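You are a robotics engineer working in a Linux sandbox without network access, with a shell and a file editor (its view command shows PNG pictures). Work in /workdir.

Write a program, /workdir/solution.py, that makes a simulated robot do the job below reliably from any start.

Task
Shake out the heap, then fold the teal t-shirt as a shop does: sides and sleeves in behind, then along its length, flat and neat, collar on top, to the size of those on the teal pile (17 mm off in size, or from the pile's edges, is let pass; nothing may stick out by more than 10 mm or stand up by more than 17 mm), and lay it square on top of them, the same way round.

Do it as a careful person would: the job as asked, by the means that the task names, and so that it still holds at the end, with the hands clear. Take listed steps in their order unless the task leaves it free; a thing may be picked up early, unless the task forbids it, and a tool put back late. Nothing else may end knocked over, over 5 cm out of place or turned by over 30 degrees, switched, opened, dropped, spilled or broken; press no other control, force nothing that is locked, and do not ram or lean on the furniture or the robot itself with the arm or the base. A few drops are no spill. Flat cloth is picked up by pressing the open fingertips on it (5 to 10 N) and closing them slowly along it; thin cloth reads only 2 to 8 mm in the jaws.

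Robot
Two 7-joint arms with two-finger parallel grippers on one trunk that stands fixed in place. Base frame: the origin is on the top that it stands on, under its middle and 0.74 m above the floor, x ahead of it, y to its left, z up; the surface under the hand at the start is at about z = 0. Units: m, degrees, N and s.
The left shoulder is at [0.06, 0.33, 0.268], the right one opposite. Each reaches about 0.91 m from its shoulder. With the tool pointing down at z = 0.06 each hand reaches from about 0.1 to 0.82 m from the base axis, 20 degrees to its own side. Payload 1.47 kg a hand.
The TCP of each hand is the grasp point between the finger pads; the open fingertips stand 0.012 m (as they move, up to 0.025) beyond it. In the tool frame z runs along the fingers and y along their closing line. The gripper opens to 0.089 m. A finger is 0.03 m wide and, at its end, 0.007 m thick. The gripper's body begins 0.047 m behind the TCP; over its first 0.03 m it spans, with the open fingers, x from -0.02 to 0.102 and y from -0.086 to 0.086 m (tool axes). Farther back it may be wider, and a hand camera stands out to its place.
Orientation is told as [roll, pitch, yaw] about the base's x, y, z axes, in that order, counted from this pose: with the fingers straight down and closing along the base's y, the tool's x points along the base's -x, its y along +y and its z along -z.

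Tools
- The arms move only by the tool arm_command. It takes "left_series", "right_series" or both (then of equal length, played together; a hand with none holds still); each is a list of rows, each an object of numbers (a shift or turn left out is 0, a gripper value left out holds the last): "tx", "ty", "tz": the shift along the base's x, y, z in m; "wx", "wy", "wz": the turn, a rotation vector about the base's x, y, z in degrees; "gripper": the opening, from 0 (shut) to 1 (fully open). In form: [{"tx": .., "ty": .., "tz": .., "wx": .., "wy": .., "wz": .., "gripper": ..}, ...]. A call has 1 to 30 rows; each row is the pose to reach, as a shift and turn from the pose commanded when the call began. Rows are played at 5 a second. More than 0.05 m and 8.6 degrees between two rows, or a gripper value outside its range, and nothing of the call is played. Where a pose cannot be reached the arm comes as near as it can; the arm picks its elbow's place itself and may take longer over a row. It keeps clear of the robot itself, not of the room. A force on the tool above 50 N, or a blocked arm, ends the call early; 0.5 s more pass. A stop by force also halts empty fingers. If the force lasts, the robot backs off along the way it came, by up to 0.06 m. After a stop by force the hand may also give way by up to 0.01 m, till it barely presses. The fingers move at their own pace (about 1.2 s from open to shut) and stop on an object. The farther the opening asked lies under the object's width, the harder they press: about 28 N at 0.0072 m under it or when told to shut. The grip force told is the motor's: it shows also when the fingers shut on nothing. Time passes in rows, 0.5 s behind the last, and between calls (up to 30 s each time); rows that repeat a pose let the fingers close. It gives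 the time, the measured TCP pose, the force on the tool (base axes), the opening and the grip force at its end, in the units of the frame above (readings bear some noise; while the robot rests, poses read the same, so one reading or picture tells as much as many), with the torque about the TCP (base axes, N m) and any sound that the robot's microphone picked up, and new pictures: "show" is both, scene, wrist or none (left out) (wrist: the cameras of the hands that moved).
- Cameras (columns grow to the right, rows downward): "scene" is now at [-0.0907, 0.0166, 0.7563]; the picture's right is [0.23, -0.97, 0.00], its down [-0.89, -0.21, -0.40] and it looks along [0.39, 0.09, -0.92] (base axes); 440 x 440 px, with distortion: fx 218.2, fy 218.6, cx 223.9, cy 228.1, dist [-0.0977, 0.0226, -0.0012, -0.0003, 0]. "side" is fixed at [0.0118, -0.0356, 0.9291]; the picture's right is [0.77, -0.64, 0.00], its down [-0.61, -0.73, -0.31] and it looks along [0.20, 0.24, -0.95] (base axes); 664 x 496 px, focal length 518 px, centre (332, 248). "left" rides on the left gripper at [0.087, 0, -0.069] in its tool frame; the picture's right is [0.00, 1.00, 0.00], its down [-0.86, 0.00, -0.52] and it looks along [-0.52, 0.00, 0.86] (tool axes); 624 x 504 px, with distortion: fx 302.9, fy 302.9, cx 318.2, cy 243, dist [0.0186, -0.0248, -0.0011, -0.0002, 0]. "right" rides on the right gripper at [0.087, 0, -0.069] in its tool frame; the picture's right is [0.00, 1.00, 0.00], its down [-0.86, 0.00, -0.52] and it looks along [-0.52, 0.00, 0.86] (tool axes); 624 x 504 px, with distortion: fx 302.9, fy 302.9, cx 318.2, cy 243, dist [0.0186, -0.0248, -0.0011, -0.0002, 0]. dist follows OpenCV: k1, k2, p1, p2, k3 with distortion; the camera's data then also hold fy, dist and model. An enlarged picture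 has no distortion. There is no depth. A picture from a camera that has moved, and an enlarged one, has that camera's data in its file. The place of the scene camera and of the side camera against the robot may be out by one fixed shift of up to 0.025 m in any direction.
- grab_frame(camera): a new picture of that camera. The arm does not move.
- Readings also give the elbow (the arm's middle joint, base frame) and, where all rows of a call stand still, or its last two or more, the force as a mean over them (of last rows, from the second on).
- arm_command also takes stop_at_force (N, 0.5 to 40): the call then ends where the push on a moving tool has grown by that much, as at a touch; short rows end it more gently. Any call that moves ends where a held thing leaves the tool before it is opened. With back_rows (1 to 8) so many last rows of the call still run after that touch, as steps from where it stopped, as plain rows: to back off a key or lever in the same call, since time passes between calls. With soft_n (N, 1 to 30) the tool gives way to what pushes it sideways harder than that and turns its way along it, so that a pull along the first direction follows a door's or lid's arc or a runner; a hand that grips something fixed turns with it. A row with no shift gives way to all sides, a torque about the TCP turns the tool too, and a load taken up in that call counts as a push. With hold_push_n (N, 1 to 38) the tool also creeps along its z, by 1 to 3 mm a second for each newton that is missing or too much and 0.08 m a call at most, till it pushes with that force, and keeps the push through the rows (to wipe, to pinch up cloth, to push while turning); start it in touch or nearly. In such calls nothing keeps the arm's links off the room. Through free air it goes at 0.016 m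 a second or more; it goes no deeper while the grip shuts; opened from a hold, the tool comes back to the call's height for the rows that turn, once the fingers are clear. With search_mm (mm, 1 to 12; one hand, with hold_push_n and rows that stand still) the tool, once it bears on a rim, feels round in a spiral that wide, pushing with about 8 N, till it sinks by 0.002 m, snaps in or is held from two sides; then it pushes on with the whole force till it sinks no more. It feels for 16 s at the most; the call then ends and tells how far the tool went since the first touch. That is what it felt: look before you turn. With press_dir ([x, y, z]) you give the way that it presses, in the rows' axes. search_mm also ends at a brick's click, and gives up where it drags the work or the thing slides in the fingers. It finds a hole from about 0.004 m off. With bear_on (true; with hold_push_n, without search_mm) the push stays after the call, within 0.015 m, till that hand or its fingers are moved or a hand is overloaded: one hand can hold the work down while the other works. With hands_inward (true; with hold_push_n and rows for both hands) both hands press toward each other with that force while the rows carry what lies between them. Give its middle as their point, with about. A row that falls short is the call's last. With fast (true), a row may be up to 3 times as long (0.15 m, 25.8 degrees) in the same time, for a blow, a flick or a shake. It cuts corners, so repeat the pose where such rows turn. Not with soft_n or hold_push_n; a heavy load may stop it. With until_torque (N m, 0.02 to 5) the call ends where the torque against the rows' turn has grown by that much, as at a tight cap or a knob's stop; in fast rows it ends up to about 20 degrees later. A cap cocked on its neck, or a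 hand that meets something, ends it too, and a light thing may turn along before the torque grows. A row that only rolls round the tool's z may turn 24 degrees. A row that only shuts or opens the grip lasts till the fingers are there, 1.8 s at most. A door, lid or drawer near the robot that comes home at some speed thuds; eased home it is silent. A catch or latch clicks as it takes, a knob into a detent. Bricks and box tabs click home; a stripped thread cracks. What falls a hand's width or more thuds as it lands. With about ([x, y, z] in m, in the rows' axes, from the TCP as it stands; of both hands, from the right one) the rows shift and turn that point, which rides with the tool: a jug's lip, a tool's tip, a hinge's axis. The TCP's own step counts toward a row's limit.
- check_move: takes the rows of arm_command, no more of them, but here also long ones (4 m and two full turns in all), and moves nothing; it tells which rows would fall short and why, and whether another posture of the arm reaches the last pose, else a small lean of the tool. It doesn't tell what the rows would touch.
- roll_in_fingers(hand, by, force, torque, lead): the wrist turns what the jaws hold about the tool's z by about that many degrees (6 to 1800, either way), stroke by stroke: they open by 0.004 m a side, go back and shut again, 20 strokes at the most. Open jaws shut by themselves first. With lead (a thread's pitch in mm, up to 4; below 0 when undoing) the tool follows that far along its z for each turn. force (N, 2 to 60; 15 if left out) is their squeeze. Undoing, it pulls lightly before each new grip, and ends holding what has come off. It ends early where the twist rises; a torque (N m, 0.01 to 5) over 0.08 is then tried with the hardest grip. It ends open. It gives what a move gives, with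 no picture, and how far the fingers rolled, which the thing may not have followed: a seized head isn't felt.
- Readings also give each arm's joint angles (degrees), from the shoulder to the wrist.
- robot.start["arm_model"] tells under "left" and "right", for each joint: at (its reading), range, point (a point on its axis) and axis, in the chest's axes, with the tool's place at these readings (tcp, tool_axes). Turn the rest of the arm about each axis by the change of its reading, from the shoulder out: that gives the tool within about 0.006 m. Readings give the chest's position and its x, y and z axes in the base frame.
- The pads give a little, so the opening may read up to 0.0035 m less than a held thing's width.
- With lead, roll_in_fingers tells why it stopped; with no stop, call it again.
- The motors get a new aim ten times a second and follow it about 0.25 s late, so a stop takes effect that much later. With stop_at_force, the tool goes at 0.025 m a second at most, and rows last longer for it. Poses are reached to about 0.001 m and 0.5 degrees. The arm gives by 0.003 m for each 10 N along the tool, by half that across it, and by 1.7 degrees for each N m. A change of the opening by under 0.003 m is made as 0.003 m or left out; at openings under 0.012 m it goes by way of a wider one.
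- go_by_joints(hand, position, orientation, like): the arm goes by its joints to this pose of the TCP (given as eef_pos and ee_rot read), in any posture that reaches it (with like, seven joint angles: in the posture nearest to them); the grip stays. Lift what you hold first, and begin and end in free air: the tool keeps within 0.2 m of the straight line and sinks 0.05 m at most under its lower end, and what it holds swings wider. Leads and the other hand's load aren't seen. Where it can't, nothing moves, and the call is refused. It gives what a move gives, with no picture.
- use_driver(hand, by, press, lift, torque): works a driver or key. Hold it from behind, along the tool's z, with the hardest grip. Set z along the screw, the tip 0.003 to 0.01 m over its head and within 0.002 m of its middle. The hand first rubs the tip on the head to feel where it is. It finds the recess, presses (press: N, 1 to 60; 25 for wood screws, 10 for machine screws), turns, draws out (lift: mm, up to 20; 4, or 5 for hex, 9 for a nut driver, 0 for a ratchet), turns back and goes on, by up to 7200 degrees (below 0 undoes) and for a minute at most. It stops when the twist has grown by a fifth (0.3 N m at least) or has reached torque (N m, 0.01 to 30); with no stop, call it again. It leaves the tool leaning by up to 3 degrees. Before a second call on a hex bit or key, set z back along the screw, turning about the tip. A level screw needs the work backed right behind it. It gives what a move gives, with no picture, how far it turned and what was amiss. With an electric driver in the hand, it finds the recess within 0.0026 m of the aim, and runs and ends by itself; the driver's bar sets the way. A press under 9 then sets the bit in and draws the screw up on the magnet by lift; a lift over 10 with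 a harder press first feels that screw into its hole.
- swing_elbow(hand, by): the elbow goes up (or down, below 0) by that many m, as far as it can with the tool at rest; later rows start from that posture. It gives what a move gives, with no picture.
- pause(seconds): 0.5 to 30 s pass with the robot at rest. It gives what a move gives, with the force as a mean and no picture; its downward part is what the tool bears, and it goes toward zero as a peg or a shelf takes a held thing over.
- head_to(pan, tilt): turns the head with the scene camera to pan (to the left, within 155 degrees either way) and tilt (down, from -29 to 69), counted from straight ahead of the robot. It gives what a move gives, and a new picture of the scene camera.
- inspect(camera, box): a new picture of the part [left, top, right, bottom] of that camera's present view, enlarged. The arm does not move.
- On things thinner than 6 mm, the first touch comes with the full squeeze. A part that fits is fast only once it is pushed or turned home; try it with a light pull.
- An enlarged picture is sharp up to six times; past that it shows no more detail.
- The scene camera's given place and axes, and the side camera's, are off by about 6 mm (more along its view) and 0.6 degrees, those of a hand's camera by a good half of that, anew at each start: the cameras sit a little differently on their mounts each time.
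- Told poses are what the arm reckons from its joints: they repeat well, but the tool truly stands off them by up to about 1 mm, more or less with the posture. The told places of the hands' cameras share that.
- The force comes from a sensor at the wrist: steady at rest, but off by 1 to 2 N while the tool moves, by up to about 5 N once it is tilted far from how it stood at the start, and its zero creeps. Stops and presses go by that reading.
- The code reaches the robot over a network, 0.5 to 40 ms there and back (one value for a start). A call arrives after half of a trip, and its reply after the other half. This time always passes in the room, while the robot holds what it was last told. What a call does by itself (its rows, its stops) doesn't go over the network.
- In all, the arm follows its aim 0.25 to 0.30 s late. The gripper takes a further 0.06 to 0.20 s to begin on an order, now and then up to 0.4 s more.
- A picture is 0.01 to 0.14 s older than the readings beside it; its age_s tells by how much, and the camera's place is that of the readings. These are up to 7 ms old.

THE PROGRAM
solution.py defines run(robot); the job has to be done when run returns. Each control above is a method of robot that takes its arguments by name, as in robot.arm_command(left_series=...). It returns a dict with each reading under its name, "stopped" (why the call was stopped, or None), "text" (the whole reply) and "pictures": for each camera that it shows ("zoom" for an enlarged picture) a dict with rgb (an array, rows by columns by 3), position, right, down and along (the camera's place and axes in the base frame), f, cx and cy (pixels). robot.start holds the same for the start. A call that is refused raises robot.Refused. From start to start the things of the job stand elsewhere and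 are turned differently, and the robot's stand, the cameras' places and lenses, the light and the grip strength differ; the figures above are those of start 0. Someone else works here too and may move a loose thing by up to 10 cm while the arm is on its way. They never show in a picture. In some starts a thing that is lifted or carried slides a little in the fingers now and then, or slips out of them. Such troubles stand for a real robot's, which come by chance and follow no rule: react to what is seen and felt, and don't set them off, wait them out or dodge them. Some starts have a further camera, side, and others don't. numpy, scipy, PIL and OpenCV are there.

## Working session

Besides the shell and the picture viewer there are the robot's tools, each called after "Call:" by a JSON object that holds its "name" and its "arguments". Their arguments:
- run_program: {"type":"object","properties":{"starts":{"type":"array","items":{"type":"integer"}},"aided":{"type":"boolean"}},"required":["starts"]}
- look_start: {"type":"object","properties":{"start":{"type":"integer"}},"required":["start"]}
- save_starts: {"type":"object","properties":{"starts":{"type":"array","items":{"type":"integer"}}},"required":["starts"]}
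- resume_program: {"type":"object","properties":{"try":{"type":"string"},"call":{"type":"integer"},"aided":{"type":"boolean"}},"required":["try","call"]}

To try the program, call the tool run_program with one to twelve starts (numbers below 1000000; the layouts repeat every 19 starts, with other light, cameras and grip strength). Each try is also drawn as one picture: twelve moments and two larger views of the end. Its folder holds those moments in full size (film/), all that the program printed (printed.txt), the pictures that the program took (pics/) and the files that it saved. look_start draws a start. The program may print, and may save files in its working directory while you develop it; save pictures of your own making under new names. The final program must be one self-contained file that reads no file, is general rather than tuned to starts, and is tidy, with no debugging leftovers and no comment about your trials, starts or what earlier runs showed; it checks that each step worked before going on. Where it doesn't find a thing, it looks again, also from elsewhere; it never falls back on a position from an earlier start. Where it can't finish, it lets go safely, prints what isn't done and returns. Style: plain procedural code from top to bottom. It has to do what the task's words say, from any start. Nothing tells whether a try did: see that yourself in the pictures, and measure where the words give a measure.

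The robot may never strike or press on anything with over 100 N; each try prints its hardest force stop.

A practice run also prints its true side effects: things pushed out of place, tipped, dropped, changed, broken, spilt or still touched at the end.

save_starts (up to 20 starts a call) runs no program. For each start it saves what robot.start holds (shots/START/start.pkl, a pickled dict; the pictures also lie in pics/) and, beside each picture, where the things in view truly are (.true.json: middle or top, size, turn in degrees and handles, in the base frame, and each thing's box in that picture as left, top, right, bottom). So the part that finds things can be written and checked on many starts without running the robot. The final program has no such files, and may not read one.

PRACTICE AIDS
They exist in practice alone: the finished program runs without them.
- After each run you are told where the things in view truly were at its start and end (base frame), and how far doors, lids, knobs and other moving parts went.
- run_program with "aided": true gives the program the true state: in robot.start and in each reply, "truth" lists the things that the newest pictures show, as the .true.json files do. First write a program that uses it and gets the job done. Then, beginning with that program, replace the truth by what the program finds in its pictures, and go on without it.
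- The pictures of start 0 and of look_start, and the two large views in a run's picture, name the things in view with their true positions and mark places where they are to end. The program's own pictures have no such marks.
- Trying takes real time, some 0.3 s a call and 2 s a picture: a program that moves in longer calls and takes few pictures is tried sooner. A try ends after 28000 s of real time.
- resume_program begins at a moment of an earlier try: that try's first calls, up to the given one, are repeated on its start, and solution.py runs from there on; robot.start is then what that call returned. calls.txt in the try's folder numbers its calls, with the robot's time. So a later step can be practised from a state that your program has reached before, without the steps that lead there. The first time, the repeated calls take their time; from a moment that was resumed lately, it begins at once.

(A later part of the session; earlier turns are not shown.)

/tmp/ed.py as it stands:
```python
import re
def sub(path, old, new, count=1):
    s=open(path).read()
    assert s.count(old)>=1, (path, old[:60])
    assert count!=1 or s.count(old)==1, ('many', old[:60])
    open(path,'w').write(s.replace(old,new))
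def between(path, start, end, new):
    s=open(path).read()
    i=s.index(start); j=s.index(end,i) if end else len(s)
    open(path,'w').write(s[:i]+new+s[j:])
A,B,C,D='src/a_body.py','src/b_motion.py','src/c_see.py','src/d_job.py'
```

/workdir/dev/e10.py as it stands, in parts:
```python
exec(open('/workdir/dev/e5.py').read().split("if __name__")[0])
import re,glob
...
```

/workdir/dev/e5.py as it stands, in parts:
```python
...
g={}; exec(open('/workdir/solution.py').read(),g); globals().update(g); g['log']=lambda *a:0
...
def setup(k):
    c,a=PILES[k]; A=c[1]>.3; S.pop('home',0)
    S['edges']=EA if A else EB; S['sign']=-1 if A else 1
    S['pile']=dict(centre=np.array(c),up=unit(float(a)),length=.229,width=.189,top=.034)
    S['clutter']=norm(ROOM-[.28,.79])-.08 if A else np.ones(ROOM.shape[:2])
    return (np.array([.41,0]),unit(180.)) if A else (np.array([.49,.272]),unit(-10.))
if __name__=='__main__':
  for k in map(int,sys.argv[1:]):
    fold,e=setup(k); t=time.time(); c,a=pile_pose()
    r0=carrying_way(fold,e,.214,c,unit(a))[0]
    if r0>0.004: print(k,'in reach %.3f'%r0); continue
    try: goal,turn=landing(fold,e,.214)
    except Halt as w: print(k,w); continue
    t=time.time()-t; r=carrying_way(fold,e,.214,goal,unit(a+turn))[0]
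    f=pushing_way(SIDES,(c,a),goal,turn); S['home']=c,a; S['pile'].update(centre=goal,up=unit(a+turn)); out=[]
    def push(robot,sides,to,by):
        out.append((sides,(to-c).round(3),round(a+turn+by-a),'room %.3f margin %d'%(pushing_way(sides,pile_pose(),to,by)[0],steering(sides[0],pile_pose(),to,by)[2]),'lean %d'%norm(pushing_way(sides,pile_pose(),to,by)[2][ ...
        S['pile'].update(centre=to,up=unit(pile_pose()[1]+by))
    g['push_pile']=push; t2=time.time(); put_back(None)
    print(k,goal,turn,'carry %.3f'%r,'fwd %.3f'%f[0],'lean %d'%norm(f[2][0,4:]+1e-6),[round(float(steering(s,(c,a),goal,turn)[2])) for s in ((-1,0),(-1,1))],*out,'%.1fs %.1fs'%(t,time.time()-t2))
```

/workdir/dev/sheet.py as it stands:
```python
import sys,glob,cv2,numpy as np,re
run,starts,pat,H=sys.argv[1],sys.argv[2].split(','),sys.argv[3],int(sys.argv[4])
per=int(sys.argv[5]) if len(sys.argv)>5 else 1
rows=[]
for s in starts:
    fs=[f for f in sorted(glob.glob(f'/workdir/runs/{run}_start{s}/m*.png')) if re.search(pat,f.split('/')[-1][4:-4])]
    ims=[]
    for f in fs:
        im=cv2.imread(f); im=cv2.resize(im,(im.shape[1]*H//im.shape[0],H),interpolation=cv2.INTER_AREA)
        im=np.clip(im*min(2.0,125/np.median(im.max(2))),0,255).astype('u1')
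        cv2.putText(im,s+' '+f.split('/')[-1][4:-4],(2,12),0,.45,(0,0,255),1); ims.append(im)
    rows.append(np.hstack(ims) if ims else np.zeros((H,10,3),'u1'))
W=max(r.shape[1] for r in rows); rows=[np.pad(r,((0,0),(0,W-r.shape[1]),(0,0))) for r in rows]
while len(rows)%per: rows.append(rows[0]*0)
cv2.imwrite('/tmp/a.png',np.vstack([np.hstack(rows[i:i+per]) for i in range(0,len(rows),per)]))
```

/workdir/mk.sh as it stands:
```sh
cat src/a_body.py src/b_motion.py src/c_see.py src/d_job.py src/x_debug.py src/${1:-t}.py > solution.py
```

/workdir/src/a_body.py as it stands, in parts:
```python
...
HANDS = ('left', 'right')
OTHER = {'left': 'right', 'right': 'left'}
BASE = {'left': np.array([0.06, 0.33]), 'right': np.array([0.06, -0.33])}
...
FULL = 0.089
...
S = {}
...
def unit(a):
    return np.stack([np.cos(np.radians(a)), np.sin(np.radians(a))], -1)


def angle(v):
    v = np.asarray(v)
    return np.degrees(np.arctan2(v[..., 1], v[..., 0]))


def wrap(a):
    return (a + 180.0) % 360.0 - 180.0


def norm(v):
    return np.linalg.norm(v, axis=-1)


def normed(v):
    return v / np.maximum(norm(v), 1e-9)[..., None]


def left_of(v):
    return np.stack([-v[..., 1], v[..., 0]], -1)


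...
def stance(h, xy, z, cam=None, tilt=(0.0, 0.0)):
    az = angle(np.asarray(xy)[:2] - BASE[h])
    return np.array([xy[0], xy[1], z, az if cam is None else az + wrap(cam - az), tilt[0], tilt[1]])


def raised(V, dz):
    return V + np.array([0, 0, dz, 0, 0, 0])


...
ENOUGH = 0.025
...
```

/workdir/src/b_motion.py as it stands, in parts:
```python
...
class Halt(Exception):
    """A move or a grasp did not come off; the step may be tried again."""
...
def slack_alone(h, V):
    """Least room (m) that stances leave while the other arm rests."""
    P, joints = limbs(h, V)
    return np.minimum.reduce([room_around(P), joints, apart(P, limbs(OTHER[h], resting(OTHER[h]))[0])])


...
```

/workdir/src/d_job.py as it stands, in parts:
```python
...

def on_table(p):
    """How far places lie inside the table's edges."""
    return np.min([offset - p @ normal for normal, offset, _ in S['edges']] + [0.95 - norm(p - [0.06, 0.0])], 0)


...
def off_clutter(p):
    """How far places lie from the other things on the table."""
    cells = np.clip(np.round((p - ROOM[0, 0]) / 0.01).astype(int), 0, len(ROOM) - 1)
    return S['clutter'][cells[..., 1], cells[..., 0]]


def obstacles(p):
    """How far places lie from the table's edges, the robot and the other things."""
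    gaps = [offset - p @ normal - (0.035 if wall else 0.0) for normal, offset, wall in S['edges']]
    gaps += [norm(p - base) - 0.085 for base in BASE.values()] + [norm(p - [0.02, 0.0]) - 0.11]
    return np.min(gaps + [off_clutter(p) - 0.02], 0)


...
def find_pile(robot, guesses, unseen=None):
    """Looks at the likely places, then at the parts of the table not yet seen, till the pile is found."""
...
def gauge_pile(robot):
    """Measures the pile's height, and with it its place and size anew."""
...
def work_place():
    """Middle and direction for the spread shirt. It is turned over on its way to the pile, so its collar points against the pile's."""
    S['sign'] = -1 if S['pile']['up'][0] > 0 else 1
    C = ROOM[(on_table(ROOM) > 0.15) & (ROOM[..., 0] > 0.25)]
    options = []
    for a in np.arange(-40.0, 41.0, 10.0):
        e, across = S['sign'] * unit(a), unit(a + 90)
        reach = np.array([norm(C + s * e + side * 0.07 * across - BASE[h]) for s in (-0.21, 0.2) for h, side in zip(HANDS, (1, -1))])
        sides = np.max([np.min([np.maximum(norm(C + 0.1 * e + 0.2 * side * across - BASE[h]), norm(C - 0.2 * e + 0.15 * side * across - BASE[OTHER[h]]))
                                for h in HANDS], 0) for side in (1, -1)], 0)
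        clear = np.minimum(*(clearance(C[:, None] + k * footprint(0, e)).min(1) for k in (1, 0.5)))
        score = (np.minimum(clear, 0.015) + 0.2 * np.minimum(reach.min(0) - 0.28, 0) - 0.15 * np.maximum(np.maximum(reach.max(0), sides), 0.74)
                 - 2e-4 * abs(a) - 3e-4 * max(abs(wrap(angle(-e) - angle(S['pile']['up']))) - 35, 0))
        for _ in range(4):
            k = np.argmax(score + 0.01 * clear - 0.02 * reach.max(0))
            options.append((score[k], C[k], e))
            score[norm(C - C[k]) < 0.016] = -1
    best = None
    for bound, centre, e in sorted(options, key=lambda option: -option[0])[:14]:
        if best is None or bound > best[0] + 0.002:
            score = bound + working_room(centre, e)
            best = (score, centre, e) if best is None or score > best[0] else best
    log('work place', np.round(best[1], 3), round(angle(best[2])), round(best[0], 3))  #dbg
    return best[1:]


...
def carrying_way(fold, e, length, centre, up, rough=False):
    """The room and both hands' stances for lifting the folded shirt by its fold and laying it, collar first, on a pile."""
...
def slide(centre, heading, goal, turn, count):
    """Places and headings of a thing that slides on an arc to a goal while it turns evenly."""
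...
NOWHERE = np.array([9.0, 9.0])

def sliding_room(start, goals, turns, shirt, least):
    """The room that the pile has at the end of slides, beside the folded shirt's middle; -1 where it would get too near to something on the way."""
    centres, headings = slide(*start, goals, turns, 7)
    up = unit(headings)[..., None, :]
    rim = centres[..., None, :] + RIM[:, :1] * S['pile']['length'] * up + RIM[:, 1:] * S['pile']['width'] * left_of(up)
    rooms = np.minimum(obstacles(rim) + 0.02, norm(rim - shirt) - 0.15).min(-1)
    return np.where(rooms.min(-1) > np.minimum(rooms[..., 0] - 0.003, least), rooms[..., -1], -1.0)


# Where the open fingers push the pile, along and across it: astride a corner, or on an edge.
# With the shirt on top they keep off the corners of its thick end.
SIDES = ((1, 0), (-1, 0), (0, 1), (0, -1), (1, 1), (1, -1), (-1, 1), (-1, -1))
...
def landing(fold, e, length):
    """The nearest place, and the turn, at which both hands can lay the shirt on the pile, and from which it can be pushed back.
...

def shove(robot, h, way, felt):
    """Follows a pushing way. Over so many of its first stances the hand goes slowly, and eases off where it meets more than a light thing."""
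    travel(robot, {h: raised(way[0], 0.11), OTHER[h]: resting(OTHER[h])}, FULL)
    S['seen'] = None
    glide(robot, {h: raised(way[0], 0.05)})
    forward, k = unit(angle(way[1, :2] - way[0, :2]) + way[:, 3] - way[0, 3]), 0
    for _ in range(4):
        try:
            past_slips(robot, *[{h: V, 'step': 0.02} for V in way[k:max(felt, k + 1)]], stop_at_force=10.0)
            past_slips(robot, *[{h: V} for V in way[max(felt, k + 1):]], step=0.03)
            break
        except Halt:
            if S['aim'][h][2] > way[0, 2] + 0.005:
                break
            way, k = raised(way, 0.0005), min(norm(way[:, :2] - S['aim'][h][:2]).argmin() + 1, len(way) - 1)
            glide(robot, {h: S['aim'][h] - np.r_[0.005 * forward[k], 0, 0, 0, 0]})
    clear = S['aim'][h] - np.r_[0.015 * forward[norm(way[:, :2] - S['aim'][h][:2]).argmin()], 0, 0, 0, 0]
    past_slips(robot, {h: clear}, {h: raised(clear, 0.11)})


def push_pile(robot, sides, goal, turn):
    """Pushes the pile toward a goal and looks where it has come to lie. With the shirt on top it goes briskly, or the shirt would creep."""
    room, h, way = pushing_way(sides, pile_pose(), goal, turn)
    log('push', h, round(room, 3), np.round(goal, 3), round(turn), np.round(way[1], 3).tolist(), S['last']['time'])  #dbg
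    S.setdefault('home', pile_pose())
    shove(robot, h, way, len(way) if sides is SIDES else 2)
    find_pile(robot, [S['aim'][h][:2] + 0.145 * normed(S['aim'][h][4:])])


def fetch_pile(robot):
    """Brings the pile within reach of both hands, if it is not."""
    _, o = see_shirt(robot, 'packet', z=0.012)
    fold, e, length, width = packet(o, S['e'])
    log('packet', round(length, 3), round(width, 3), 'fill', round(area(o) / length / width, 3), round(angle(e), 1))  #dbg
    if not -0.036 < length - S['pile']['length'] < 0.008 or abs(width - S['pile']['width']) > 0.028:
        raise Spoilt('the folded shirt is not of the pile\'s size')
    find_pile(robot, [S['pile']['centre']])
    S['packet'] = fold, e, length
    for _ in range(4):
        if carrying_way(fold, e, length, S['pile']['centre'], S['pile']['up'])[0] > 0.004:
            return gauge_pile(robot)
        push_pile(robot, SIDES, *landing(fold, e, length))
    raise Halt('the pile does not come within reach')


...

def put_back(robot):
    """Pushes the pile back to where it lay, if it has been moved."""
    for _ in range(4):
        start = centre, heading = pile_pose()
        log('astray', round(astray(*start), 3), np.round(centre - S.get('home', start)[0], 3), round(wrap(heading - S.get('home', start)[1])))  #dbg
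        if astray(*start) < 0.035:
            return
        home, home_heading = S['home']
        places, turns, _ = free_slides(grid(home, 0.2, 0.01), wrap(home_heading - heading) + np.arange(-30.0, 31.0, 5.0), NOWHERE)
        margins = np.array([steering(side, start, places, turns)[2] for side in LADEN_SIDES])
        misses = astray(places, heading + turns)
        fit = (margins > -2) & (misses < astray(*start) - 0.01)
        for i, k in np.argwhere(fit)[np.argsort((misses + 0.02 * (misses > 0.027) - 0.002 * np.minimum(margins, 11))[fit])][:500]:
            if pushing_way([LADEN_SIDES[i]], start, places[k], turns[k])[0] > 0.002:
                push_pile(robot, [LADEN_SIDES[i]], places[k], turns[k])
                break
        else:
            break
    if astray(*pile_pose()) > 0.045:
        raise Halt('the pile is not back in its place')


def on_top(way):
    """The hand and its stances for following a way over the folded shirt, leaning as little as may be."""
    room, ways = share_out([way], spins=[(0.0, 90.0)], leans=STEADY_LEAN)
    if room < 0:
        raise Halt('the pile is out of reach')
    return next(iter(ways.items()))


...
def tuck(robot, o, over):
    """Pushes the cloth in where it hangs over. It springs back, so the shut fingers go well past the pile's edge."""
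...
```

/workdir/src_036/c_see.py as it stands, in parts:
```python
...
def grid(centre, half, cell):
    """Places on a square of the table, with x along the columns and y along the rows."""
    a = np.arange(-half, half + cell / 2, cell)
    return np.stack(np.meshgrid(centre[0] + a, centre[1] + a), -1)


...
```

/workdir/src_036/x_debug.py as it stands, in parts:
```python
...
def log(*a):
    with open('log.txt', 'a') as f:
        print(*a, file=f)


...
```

```bash
cd /workdir; cp -r src src_037
python3 - <<'E'
exec(open('/tmp/ed.py').read())
between(D,'# Where the open fingers push the pile','def shove(','''def finger_places(laden):
    """Pairs of places on the pile's rim, along and across it, where the open fingers can push: on one edge, or astride a corner.
    With the shirt on top they keep off the corners of its thick end."""
    half = np.array([S['pile']['length'], S['pile']['width']]) / 2
    corners = np.array([(1, 1), (1, -1), (-1, 1), (-1, -1)])[:2 if laden else 4]
    return np.array([half * corner - FULL * corner * unit(cant) * np.eye(2) for corner in corners for cant in (25, 45, 65)]
                    + [half * side + np.outer([aside + FULL / 2, aside - FULL / 2], left_of(side))
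                       for side in unit(np.arange(0, 360, 90)) for aside in (0, 0.028, -0.028)])


def steering(fingers, start, goal, turn):
    """The direction in which fingers at these places push, and how far (degrees) a slide of the pile is from slipping off them."""
    (centre, heading), n = start, normed(left_of(fingers[1] - fingers[0]))
    n = angle(-n * np.sign(n @ fingers[0]))
    course = angle(goal - centre) - heading - turn / 2
    levers = unit(course) @ left_of(fingers).T - np.asarray(0.0064 * np.radians(turn) / (norm(goal - centre) + 1e-6))[..., None]
    grip_angle = 20 if round(n) % 90 == 0 else 50
    return n, np.minimum(480 * np.minimum(levers.max(-1), -levers.min(-1)), grip_angle - np.abs(wrap(course - n)))


def push_risks(start, goals, turns, shirt):
    """For each pair of finger places, the risks in pushing the pile to some goals; 1 where it or the hand would lack room.
    The folded shirt's middle is NOWHERE when it lies on the pile."""
    centres, headings = slide(*start, goals, turns, 7)
    up, free = unit(headings), sliding_room(start, goals, turns, shirt) > -1
    risks = []
    for fingers in finger_places(shirt is NOWHERE):
        n, margin = steering(fingers, start, goals, turns)
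        k = np.flatnonzero(free & (margin > -4))
        hand, u = centres[k] + fingers[:, 0].mean() * up[k] + fingers[:, 1].mean() * left_of(up[k]), unit(headings[k] + n)
        wrist = {h: norm(hand - 0.085 * u - BASE[h]) for h in HANDS}
        fit = np.any([(wrist[h] > 0.25) & (wrist[h] < 0.7) & (wrist[OTHER[h]] > 0.19) for h in HANDS], 0).all(-1)
        fit &= (norm(hand - 0.05 * u - shirt) > 0.15).all(-1)
        fit &= (on_table(hand[:, 0] - (0.165 if shirt is NOWHERE else 0.1) * u[:, 0], walls_only=True) > 0.03)
        risks.append(np.ones(len(free)))
        risks[-1][k[fit]] = 1e-4 * np.maximum(12 - margin[k[fit]], 0) ** 2
    return np.array(risks)


def pushing_way(fingers, goal, turn):
    """The room, the hand and its stances for pushing the pile to a goal by its lowest shirt, with the open fingertips just off the table."""
    centres, headings = slide(*pile_pose(), goal, turn, 9)
    places = centres + fingers[:, 0].mean() * unit(headings) + fingers[:, 1].mean() * unit(headings + 90)
    headings = headings + steering(fingers, pile_pose(), goal, turn)[0]
    u, options = unit(headings), []
    for h, (rank, lean), cam in itertools.product(HANDS, enumerate((10.0, 6.0, 13.0)), (180.0,) if S['piled'] else (180.0, 0.0)):
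        c, s = unit(lean)
        tips = places - (0.015 * c * (1 + min(6 * s, 1)) - 0.0125 * s) * u
        V = np.c_[tips, np.full(len(u), 0.003 - 0.0125 * c), headings, lean * u]
        V[:, 3] += stance(h, tips[0], 0, headings[0] + cam)[3] - headings[0]
        V = np.vstack([V[0] - np.r_[0.035 * u[0], 0, 0, 0, 0], V])
        room = min(slack_alone(h, np.vstack([V, raised(V[[0, -1]], 0.11)])).min(), off_clutter(V[:, :2]).min() - 0.04)
        options.append((min(room, 0.008) + 0.1 * min(room, ENOUGH) - 0.001 * rank + 1e-5 * cam, room, h, V))
    return max(options, key=lambda option: option[0])[1:]


def pile_pose():
    return S['pile']['centre'], angle(S['pile']['up'])


def poses_near(centre, heading, radius, cell, turns):
    """Places on the table within the arms' reach, each with some headings."""
    places = grid(centre, radius, cell)
    places = places[(obstacles(places) > 0.04) & (np.min([norm(places - base) for base in BASE.values()], 0) < 0.6)]
    return np.repeat(places, len(turns), 0), heading + np.tile(turns, len(places))


def next_push(goals, headings, costs, shirt):
    """The hand and its stances for the first of one or two pushes that take the pile most surely to one of some goals, each with its cost."""
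    start = centre, heading = pile_pose()
    risks = push_risks(start, goals, wrap(headings - heading), shirt) + costs
    places, turned = poses_near(centre, heading, 0.48, 0.03, np.arange(-60.0, 61.0, 15.0))
    first = push_risks(start, places, turned - heading, shirt)
    places, turned, first = places[first.min(0) < 1], turned[first.min(0) < 1], first[:, first.min(0) < 1]
    best = np.argsort(costs)[:60:3]
    second = np.min([push_risks((places, turned), goals[k], wrap(headings[k] - turned), shirt).min(0) + costs[k] for k in best], 0)
    risks = np.c_[risks, first + np.minimum(second, 0.04 + 0.1 * norm(places - goals[best[0]])) + 0.007]
    goals, turns = np.vstack([goals, places]), wrap(np.r_[headings, turned] - heading)
    risks += 0.005 * norm(goals - centre) + 1e-5 * np.abs(turns) + (norm(goals - centre) < 0.015)
    for i, k in np.argwhere(risks < 1)[np.argsort(risks[risks < 1])][:600]:
        fingers = finger_places(shirt is NOWHERE)[i]
        room, h, way = pushing_way(fingers, goals[k], turns[k])
        if room > 0.002:
            log('push', h, 'room', round(room, 3), 'risk', round(risks[i, k], 4), 'via' * int(k >= len(costs)), np.round(goals[k], 3), round(heading + turns[k]),  #dbg
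                'fingers', np.round(fingers.mean(0), 3), np.round(steering(fingers, start, goals[k], turns[k])), S['last']['time'])  #dbg
            S['plan'] = goals[k], heading + turns[k]  #dbg
            return h, way
    raise Halt('the pile cannot be pushed to where it has to go')


def astray(places, headings):
    """How far the pile is from where it lay, with a turn counted as a shift."""
    home, heading = S.get('home') or pile_pose()
    return np.hypot(norm(places - home), 0.0015 * wrap(headings - heading))


def homes(cell, step):
    """Places and headings at which the pile counts as lying where it lay, and their costs."""
    places, headings = poses_near(*(S.get('home') or pile_pose()), 0.02, cell, np.arange(-15.0, 15.1, step))
    misses = astray(places, headings)
    return places[misses < 0.029], headings[misses < 0.029], 0.3 * misses[misses < 0.029]


def landings(fold, e, length):
    """Places and headings at which both hands can lay the shirt on the pile, and their costs, the way back included."""
    centre, heading = pile_pose()
    places, headings = poses_near(centre, angle(-e), 0.6, 0.025, np.arange(-75.0, 76.0, 15.0))
    reach = np.array([norm(places + k * length / 2 * unit(headings) - base) for k in (1, -1) for base in BASE.values()])
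    fit = (reach.max(0) < 0.82) & (reach.min(0) > 0.17) & (sliding_room((places, headings), places, 0 * headings, fold + length / 2 * e) > 0.015)
    places, headings = places[fit], headings[fit]
    costs = np.min([np.minimum(push_risks((places, headings), goal, wrap(end - headings), NOWHERE).min(0), 0.025) + cost
                    for goal, end, cost in zip(*homes(0.02, 7.5))], 0) + 0.03 * norm(places - centre) + 5e-5 * np.abs(wrap(headings - heading))
    best = np.argsort(costs)[:250]
    rooms = np.array([carrying_way(fold, e, length, places[k], unit(headings[k]), True)[0] for k in best])
    best, rooms = best[rooms > 0.006], rooms[rooms > 0.006]
    if not len(best):
        raise Halt('the pile cannot be brought within reach')
    return places[best], headings[best], costs[best] + 0.8 * np.maximum(0.02 - rooms, 0)


''')
between(D,'def push_pile','def fetch_pile','''def push_pile(robot, h, way):
    """Pushes the pile and looks where it has come to lie. With the shirt on top it goes briskly, or the shirt would creep."""
    S.setdefault('home', pile_pose())
    shove(robot, h, way, 2 if S['piled'] else len(way))
    find_pile(robot, [S['aim'][h][:2] + 0.145 * normed(S['aim'][h][4:])])


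''')
sub(D,'''    for _ in range(4):
        if carrying_way(fold, e, length, S['pile']['centre'], S['pile']['up'])[0] > 0.004:
            return gauge_pile(robot)
        push_pile(robot, SIDES, *landing(fold, e, length))
''','''    goals = None
    for _ in range(5):
        if carrying_way(fold, e, length, S['pile']['centre'], S['pile']['up'])[0] > 0.004:
            return gauge_pile(robot)
        goals = goals or landings(fold, e, length)
        push_pile(robot, *next_push(*goals, fold + length / 2 * e))
''')
between(D,'def put_back','def on_top','''def put_back(robot):
    """Pushes the pile back to where it lay, if it has been moved."""
    for pushes in range(6):
        log('astray', round(astray(*pile_pose()), 3), np.round(pile_pose()[0] - S.get('home', pile_pose())[0], 3), round(wrap(pile_pose()[1] - S.get('home', pile_pose())[1])))  #dbg
        if astray(*pile_pose()) < (0.036 if pushes < 3 else 0.044):
            return
        push_pile(robot, *next_push(*homes(0.01, 5.0), NOWHERE))
    raise Halt('the pile is not back in its place')


''')
sub(D,'def sliding_room(start, goals, turns, shirt, least):','def sliding_room(start, goals, turns, shirt):')
sub(D,'rooms[..., 0] - 0.003, least)','rooms[..., 0] - 0.003, 0.008)')
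sub(D,'''def on_table(p):
    """How far places lie inside the table's edges."""
    return np.min([offset - p @ normal for normal, offset, _ in S['edges']] + [0.95 - norm(p - [0.06, 0.0])], 0)
''','''def on_table(p, walls_only=False):
    """How far places lie inside the table's edges, or only inside its walls."""
    return np.min([offset - p @ normal for normal, offset, wall in S['edges'] if wall or not walls_only] + [0.95 - norm(p - [0.06, 0.0])], 0)
''')
t=open('/workdir/dev/e5.py').read()
t=t[:t.index("if __name__")].replace("S['sign']=-1 if A else 1","S['sign']=-1 if A else 1; S['piled']=False; S['last']=dict(time=0)")+'''if __name__=='__main__':
  g['log']=lambda *a:print('   ',*a[:-1]) if a[0]=='push' else 0
  for k in map(int,sys.argv[1:]):
    fold,e=setup(k); t=time.time(); c,a=pile_pose(); print(k,c,round(a))
    def push(robot,h,way):
        S.setdefault('home',pile_pose()); S['pile'].update(centre=S['plan'][0],up=unit(S['plan'][1]))
    g['push_pile']=push; goals=None
    for _ in range(4):
        r=carrying_way(fold,e,.214,S['pile']['centre'],S['pile']['up'])[0]
        if r>.004: break
        goals=goals or landings(fold,e,.214); push(0,*next_push(*goals,fold+.107*e))
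    t2=time.time(); S['piled']=True; put_back(None)
    print('    carry %.3f'%r,goals and len(goals[0]),'astray %.3f'%astray(*pile_pose()),'%.1fs %.1fs'%(t2-t,time.time()-t2))
'''
open('/workdir/dev/e5.py','w').write(t)
E
sh mk.sh; (timeout 560 python3 dev/e5.py 0 3 5 6 9 10 12 2>&1 | cut -c1-200 > /tmp/o1 &  timeout 560 python3 dev/e5.py 13 14 15 16 17 18 11 2>&1 | cut -c1-200 > /tmp/o2; wait); cat /tmp/o1 /tmp/o2
```

```text
0 [0.129 0.545] -15
    push left room 0.008 risk 0.0178  [0.429 0.295] -15 fingers [-0.083  0.063] [-45.   9.]
    push left room 0.004 risk 0.0066  [0.129 0.545] -5 fingers [ 0.096 -0.054] [155.  20.]
    carry 0.025 62 astray 0.015 3.3s 1.1s
3 [0.089 0.508] -5
    push left room 0.009 risk 0.0257  [0.464 0.258] -45 fingers [-0.096  0.054] [-25.   6.]
    push left room 0.003 risk 0.0027  [0.089 0.508] -5 fingers [ 0.114 -0.028] [-180.   11.]
    carry 0.014 56 astray 0.000 3.2s 1.6s
5 [0.044 0.517] 0
    push left room 0.006 risk 0.0269  [0.469 0.242] -45 fingers [-0.096  0.054] [-25.   8.]
    push left room 0.004 risk 0.0036  [0.044 0.517] 0 fingers [0.114 0.   ] [-180.   10.]
    carry 0.014 43 astray 0.000 2.9s 1.5s
6 [0.094 0.557] -8
    push left room 0.008 risk 0.0229  [0.444 0.307] -15 fingers [-0.083  0.063] [-45.   9.]
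    push left room 0.012 risk 0.0076 via [0.474 0.367] -45 fingers [-0.028 -0.094] [90. 13.]
    push left room 0.028 risk 0.0025  [0.094 0.557] -8 fingers [0.114 0.   ] [-180.   17.]
    carry 0.025 67 astray 0.000 3.0s 2.3s
9 [0.147 0.539] 19
    push left room 0.028 risk 0.0147  [0.447 0.339] -15 fingers [-0.074  0.076] [-65.  15.]
    push left room 0.024 risk 0.0021  [0.147 0.539] 19 fingers [ 0.083 -0.063] [135.  15.]
    carry 0.020 65 astray 0.000 3.1s 0.9s
10 [0.14  0.526] -6
    push left room 0.008 risk 0.0137  [0.44  0.301] -15 fingers [-0.083  0.063] [-45.  12.]
    push left room 0.003 risk 0.002  [0.14  0.526] -6 fingers [ 0.096 -0.054] [155.  17.]
    carry 0.025 67 astray 0.000 3.4s 1.4s
12 [0.135 0.53 ] 0
    push left room 0.009 risk 0.0135  [0.435 0.33 ] -15 fingers [-0.083  0.063] [-45.  13.]
    push left room 0.011 risk 0.002  [0.135 0.53 ] 0 fingers [ 0.096 -0.054] [155.  16.]
    carry 0.018 63 astray 0.000 3.1s 0.9s
13 [0.097 0.555] 16
    push left room 0.01 risk 0.0164  [0.447 0.33 ] -15 fingers [-0.083  0.063] [-45.  20.]
    push left room 0.02 risk 0.0024  [0.097 0.555] 16 fingers [ 0.096 -0.054] [155.  21.]
    carry 0.017 66 astray 0.000 3.4s 1.0s
14 [0.134 0.551] -4
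    push left room 0.015 risk 0.0138  [0.434 0.326] -15 fingers [-0.083  0.063] [-45.  13.]
    push left room 0.01 risk 0.002  [0.134 0.551] -4 fingers [ 0.096 -0.054] [155.  18.]
    carry 0.017 69 astray 0.000 3.5s 1.5s
15 [0.132 0.504] 6
    push left room 0.008 risk 0.0252  [0.482 0.229] -60 fingers [-0.096  0.054] [-25.  12.]
    push left room 0.032 risk 0.0039  [0.132 0.504] 6 fingers [ 0.114 -0.028] [-180.    9.]
    carry 0.014 51 astray 0.000 2.9s 1.1s
16 [0.104 0.534] 31
    push left room 0.005 risk 0.0224  [0.404 0.284] -15 fingers [-0.074  0.076] [-65.  12.]
    push left room 0.007 risk 0.0067  [0.114 0.544] 31 fingers [ 0.074 -0.076] [115.  18.]
    carry 0.025 58 astray 0.014 3.3s 1.2s
17 [0.198 0.565] 2
    push left room 0.033 risk 0.0128  [0.448 0.34 ] -15 fingers [-0.083  0.063] [-45.  20.]
    push left room 0.052 risk 0.0019  [0.198 0.565] 2 fingers [ 0.096 -0.054] [155.  18.]
    carry 0.020 64 astray 0.000 3.5s 1.1s
18 [0.119 0.527] -28
    push left room 0.006 risk 0.0235 via [0.209 0.497] -28 fingers [-0.114  0.   ] [-0. 10.]
    push left room 0.007 risk 0.0175  [0.444 0.252] -30 fingers [-0.096  0.054] [-25.  10.]
    push left room 0.002 risk 0.0032  [0.119 0.527] -28 fingers [0.114 0.   ] [-180.    9.]
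    carry 0.018 57 astray 0.000 3.4s 1.8s
11 [0.098 0.528] -27
    push left room 0.007 risk 0.0261  [0.473 0.228] -60 fingers [-0.114  0.028] [-0.  7.]
    push left room 0.008 risk 0.0027  [0.098 0.528] -27 fingers [0.114 0.028] [-180.   15.]
    carry 0.014 58 astray 0.000 3.1s 1.0s
```

```bash
cd /workdir; python3 - <<'E'
import cv2,glob,numpy as np
rows=[[],[],[]]
for s in (60,62,63,64,70,75):
    f=sorted(glob.glob(f'runs/037_start{s}/m*_rpiled.png')); p=sorted(glob.glob(f'runs/037_start{s}/m*_packet.png'))[-1]
    a=cv2.imread(p); a=cv2.resize(a,(301,301)); a=cv2.copyMakeBorder(a,10,10,10,10,0)
    rows[0].append(a[:,20:-20]); rows[1].append(cv2.imread(f[0])[:,20:301]); rows[2].append(cv2.imread(f[-1])[:,20:301])
cv2.imwrite('/tmp/a.png',np.clip(np.vstack([np.hstack(r) for r in rows])*1.25,0,255).astype('u1'))
E
```

```text
(no output)
```

View /tmp/a.png

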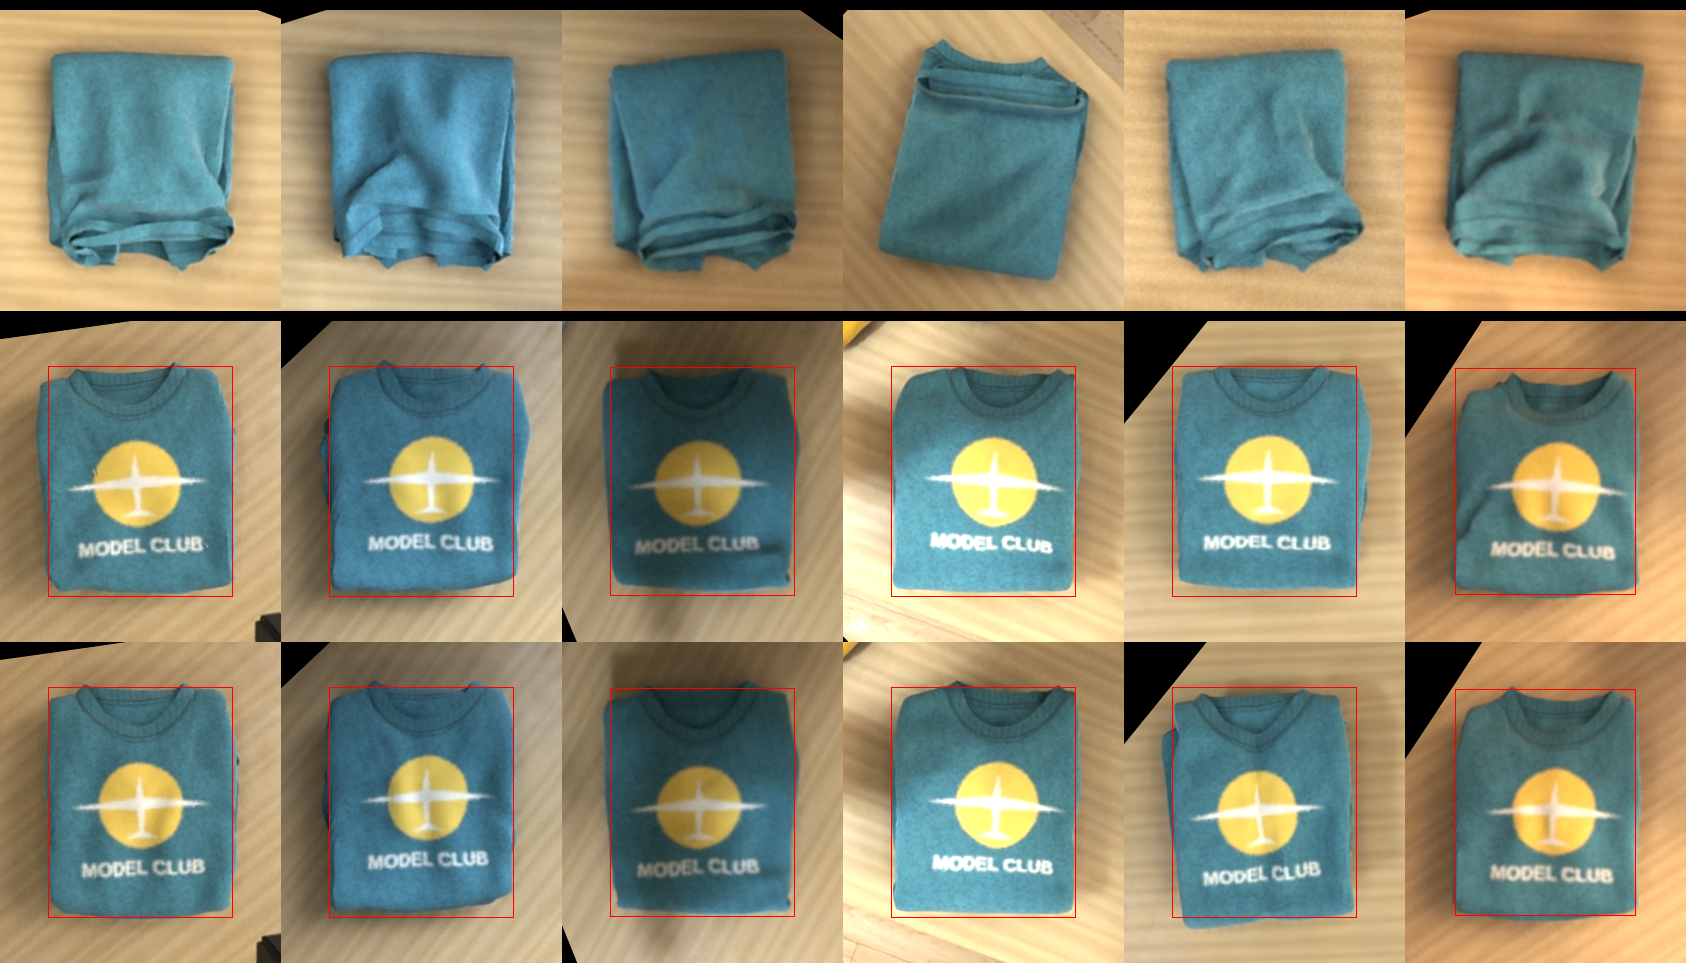

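```bash
cd /workdir; python3 dev/sheet.py 037 72 'heap|dragged|first|open|side|packet|hang' 150 1; cp /tmp/a.png /tmp/b.png; python3 - <<'E'
import cv2,glob,numpy as np,re
fs=[f for s in (72,67) for f in sorted(glob.glob(f'/workdir/runs/037_start{s}/m*')) if re.search('heap|dragged|first|open|side|packet|hang|turned',f) and (s==72 or re.search('open|side|packet',f))]
ims=[]
for f in fs:
    a=cv2.resize(cv2.imread(f),(220,220),interpolation=cv2.INTER_AREA); cv2.putText(a,f[-17:-4].split('/')[-1],(2,12),0,.45,(0,0,255),1); ims.append(a)
while len(ims)%8: ims.append(ims[0]*0)
cv2.imwrite('/tmp/a.png',np.vstack([np.hstack(ims[i:i+8]) for i in range(0,len(ims),8)]))
E
grep -e misfit -e '^hem ' -e stretch -e lettering -e '!!' -e 'lay aside' -e '^draw' -e 'both ends' -e '^open' -e '>>' runs/037_start72/log.txt | cut -c1-150; grep -h misfit runs/037_*/log.txt | tr '\n' ' '
```

```text
misfit 0.115 30
both ends: room -0.236 {'left': [0.06, 0.0, 0.0, 28.05, -35.3, -18.81], 'right': [0.25, 0.11, 0.0, 33.22, 0.0, 0.0]}
draw left [0.494 0.26 ] 0.025 3
stretch 0.214 2.3
lettering 0.79
hem 0.296 [[0.535, 0.19], [0.543, -0.106]] area 0.0942
hem room 0.025 {'left': [0.521, 0.17, 0.002, 91.548, 0.0, 0.0], 'right': [0.528, -0.086, 0.002, 91.548, 0.0, 0.0]}
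   >> 102.3 stopped in row 23 (right hand): the held thing left the tool; the commanded pose is now the measured one [([-0.0701, 0.409, 0.5239], [0.23
!! Slip [{'left': array([ 0.226     ,  0.13605404,  0.37      , 90.        ,  0.        
lay aside left 90 0.032
misfit 0.078 -90
both ends: room 0.025 {'right': [0.44, -0.05, 0.0, -43.33, 0.0, 0.0], 'left': [0.37, 0.23, 0.0, -105.31, 0.0, 0.0]}
stretch 0.178 3.1
hem 0.174 [[0.563, 0.062], [0.555, -0.112]] area 0.0842
!! Spoilt the hem does not lie open
misfit 0.046 180
both ends: room 0.025 {'left': [0.56, -0.01, 0.0, 1.4, 0.0, 0.0], 'right': [0.25, 0.15, 0.0, 133.49, -6.88, 7.25]}
stretch 0.191 2.3
lettering 0.04
both ends: room 0.025 {'right': [0.59, 0.0, 0.0, 3.81, 0.0, 0.0], 'left': [0.22, -0.01, 0.0, 1.02, 0.0, 0.0]}
stretch 0.213 3.0
hem 0.221 [[0.517, 0.066], [0.449, -0.144]] area 0.079
!! Spoilt the hem does not lie open
misfit 0.051 60
both ends: room 0.025 {'left': [0.5, 0.06, 0.0, 28.05, 0.0, 0.0], 'right': [0.27, -0.2, 0.0, 61.59, -9.51, -17.59]}
stretch 0.221 1.8
lettering 0.77
hem 0.305 [[0.539, 0.13], [0.515, -0.174]] area 0.0878
hem room 0.025 {'left': [0.523, 0.111, 0.002, -94.514, 0.0, 0.0], 'right': [0.502, -0.153, 0.002, 85.486, 0.0, 0.0]}
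open -179 [ 0.603 -0.012] width 0.309 lengths [0.399 0.396] 0.421 sleeves [ 0.197 -0.207] area 0.1303
misfit 0.114 30 misfit 0.115 60 misfit 0.112 30 misfit 0.116 30 misfit 0.114 -20 misfit 0.114 60 misfit 0.115 30 misfit 0.115 -160 misfit 0.115 30 misfit 0.078 -90 misfit 0.046 180 misfit 0.051 60 misfit 0.116 30 
```

View /tmp/a.png

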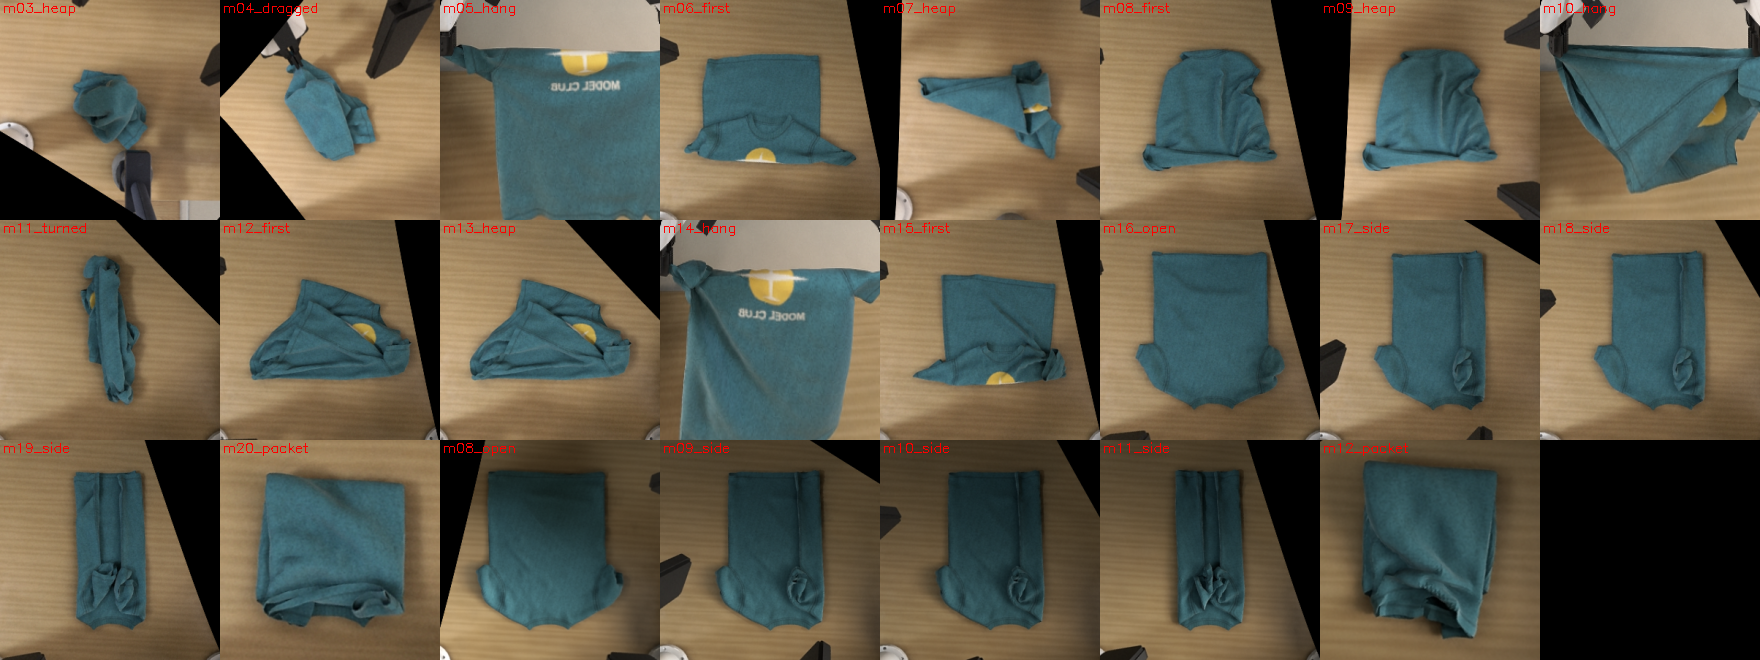

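```bash
cd /workdir; for s in 67 72 57 70 64; do echo "-- $s"; sed -n '/== fold_length/,/^packet/p' runs/037_start$s/log.txt | grep -v -e truth -e mount -e == -e 'strip w' | sed 's/q\[[^]]*\]//g' | cut -c1-300; done
```

```text
-- 67
turn over: room 0.025 {'right': ([0.597, -0.071, 0.001, -38.377, -5.998, -0.17], [0.2, -0.082, 0.018, -38.377, -23.518, 18.625]), 'left': ([0.597, 0.07, 0.001, 66.623, -5.998, -0.17], [0.192, 0.058, 0.018, 66.623, 0.0, 0.0])}
   press {'r': (3.5, 0.001), 'l': (4.2, 0.001)}
   press {'r': (4.9, -0.0009), 'l': (5.7, -0.0005)}
   press {'r': (6.0, -0.0021), 'l': (6.1, -0.0013)}
pinched t 192.0 | r [0.594, -0.066, 0.028] F6.9 gap 0.0047  | l [0.596, 0.066, 0.028] F7.0 gap 0.0036 
over t 197.0 | r [0.218, -0.081, 0.044] F0.0 gap 0.0044  | l [0.21, 0.058, 0.041] F2.6 gap 0.0036 
packet 0.23 0.186 fill 0.852 176.6
-- 72
turn over: room 0.025 {'right': ([0.61, -0.08, 0.001, 41.111, -5.999, -0.116], [0.234, -0.087, 0.018, 41.111, -7.534, -6.575]), 'left': ([0.609, 0.071, 0.001, 66.111, -14.098, -18.403], [0.228, 0.064, 0.018, 66.111, -8.099, -18.287])}
   press {'r': (2.2, 0.001), 'l': (1.7, 0.001)}
   press {'r': (5.1, -0.0016), 'l': (5.7, -0.0019)}
   press {'r': (6.7, -0.0027), 'l': (5.5, -0.0026)}
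pinched t 344.4 | r [0.606, -0.08, 0.028] F7.5 gap 0.0041  | l [0.607, 0.067, 0.03] F8.0 gap 0.0041 
over t 349.3 | r [0.244, -0.094, 0.044] F1.6 gap 0.0036  | l [0.244, 0.059, 0.044] F1.5 gap 0.0041 
packet 0.201 0.203 fill 0.89 175.6
-- 57
turn over: room 0.025 {'right': ([0.612, -0.055, 0.001, -64.034, -5.999, -0.101], [0.228, -0.061, 0.018, -64.034, 4.378, -8.991]), 'left': ([0.607, 0.079, 0.001, 65.966, -5.999, -0.101], [0.228, 0.073, 0.018, 65.966, -4.073, -9.133])}
   press {'r': (3.0, 0.001), 'l': (2.1, 0.001)}
   press {'r': (5.1, -0.0012), 'l': (4.7, -0.0017)}
   press {'r': (6.3, -0.0022), 'l': (5.7, -0.003)}
pinched t 173.8 | r [0.61, -0.052, 0.028] F7.9 gap 0.0044  | l [0.606, 0.077, 0.027] F6.8 gap 0.0044 
over t 179.4 | r [0.251, -0.07, 0.043] F1.0 gap 0.0039  | l [0.242, 0.063, 0.043] F-0.2 gap 0.0044 
      elbow right 183.5 [0.007 0.018 0.03 ] [ 0.02   0.007 -0.002]
      elbow right 184.4 [0.003 0.013 0.025] [0.023 0.011 0.002]
      elbow right 185.4 [0.024 0.035 0.051] [ 0.004 -0.002 -0.013]
      elbow right 186.4 [0.004 0.016 0.029] [0.021 0.017 0.008]
      elbow right 188.2 [0.028 0.042 0.056] [ 0.009  0.003 -0.002]
      elbow right 190.0 [0.001 0.012 0.025] [0.037 0.033 0.029]
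packet 0.213 0.188 fill 0.927 -178.0
-- 70
turn over: room 0.025 {'right': ([0.621, -0.064, 0.001, -62.154, -5.993, -0.298], [0.238, -0.083, 0.018, -62.154, 4.671, -8.842]), 'left': ([0.623, 0.077, 0.001, 67.846, -5.993, -0.298], [0.222, 0.057, 0.018, 67.846, -3.771, -9.262])}
   press {'r': (2.4, 0.001), 'l': (2.5, 0.001)}
   press {'r': (4.5, -0.0015), 'l': (5.2, -0.0015)}
   press {'r': (6.1, -0.0029), 'l': (6.3, -0.0025)}
pinched t 180.5 | r [0.62, -0.061, 0.027] F7.3 gap 0.0036  | l [0.622, 0.075, 0.027] F6.9 gap 0.0033 
over t 185.5 | r [0.261, -0.091, 0.043] F0.7 gap 0.0033  | l [0.235, 0.047, 0.043] F-0.3 gap 0.0033 
      elbow right 189.4 [0.007 0.014 0.022] [0.021 0.016 0.013]
      elbow right 190.3 [0.004 0.003 0.01 ] [0.028 0.024 0.021]
      elbow right 192.1 [0.01  0.018 0.027] [0.022 0.013 0.007]
      elbow right 192.9 [0.004 0.012 0.021] [0.026 0.018 0.012]
      elbow left 194.7 [0.094 0.108 0.119] [0.187 0.196 0.212]
      elbow right 194.7 [0.02  0.029 0.038] [0.013 0.008 0.005]
      elbow left 196.2 [0.002 0.009 0.018] [0.187 0.196 0.212]
      elbow right 196.2 [0.02  0.029 0.038] [0.013 0.008 0.005]
      elbow left 197.2 [0.002 0.009 0.018] [0.187 0.196 0.212]
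      elbow right 197.2 [0.002 0.01  0.018] [0.029 0.026 0.023]
      elbow right 198.1 [0.018 0.028 0.038] [0.024 0.018 0.013]
      elbow right 199.1 [0.002 0.007 0.016] [0.043 0.038 0.035]
packet 0.215 0.188 fill 0.885 -176.7
-- 64
turn over: room 0.025 {'left': ([0.245, 0.308, 0.001, 53.784, -17.748, -33.439], [0.609, 0.236, 0.018, 53.784, -23.633, -32.272]), 'right': ([0.215, 0.176, 0.001, 78.784, 5.885, -1.167], [0.587, 0.102, 0.018, 78.784, 0.0, 0.0])}
   press {'l': (8.4, 0.001), 'r': (3.0, 0.001)}
   press {'l': (6.2, 0.0018), 'r': (7.2, -0.0012)}
pinched t 188.3 | l [0.251, 0.311, 0.033] F11.0 gap 0.0035  | r [0.219, 0.178, 0.028] F7.5 gap 0.0038 
over t 193.1 | l [0.595, 0.243, 0.046] F2.4 gap 0.0035  | r [0.57, 0.106, 0.042] F1.4 gap 0.0038 
packet 0.217 0.181 fill 0.911 -11.7
```

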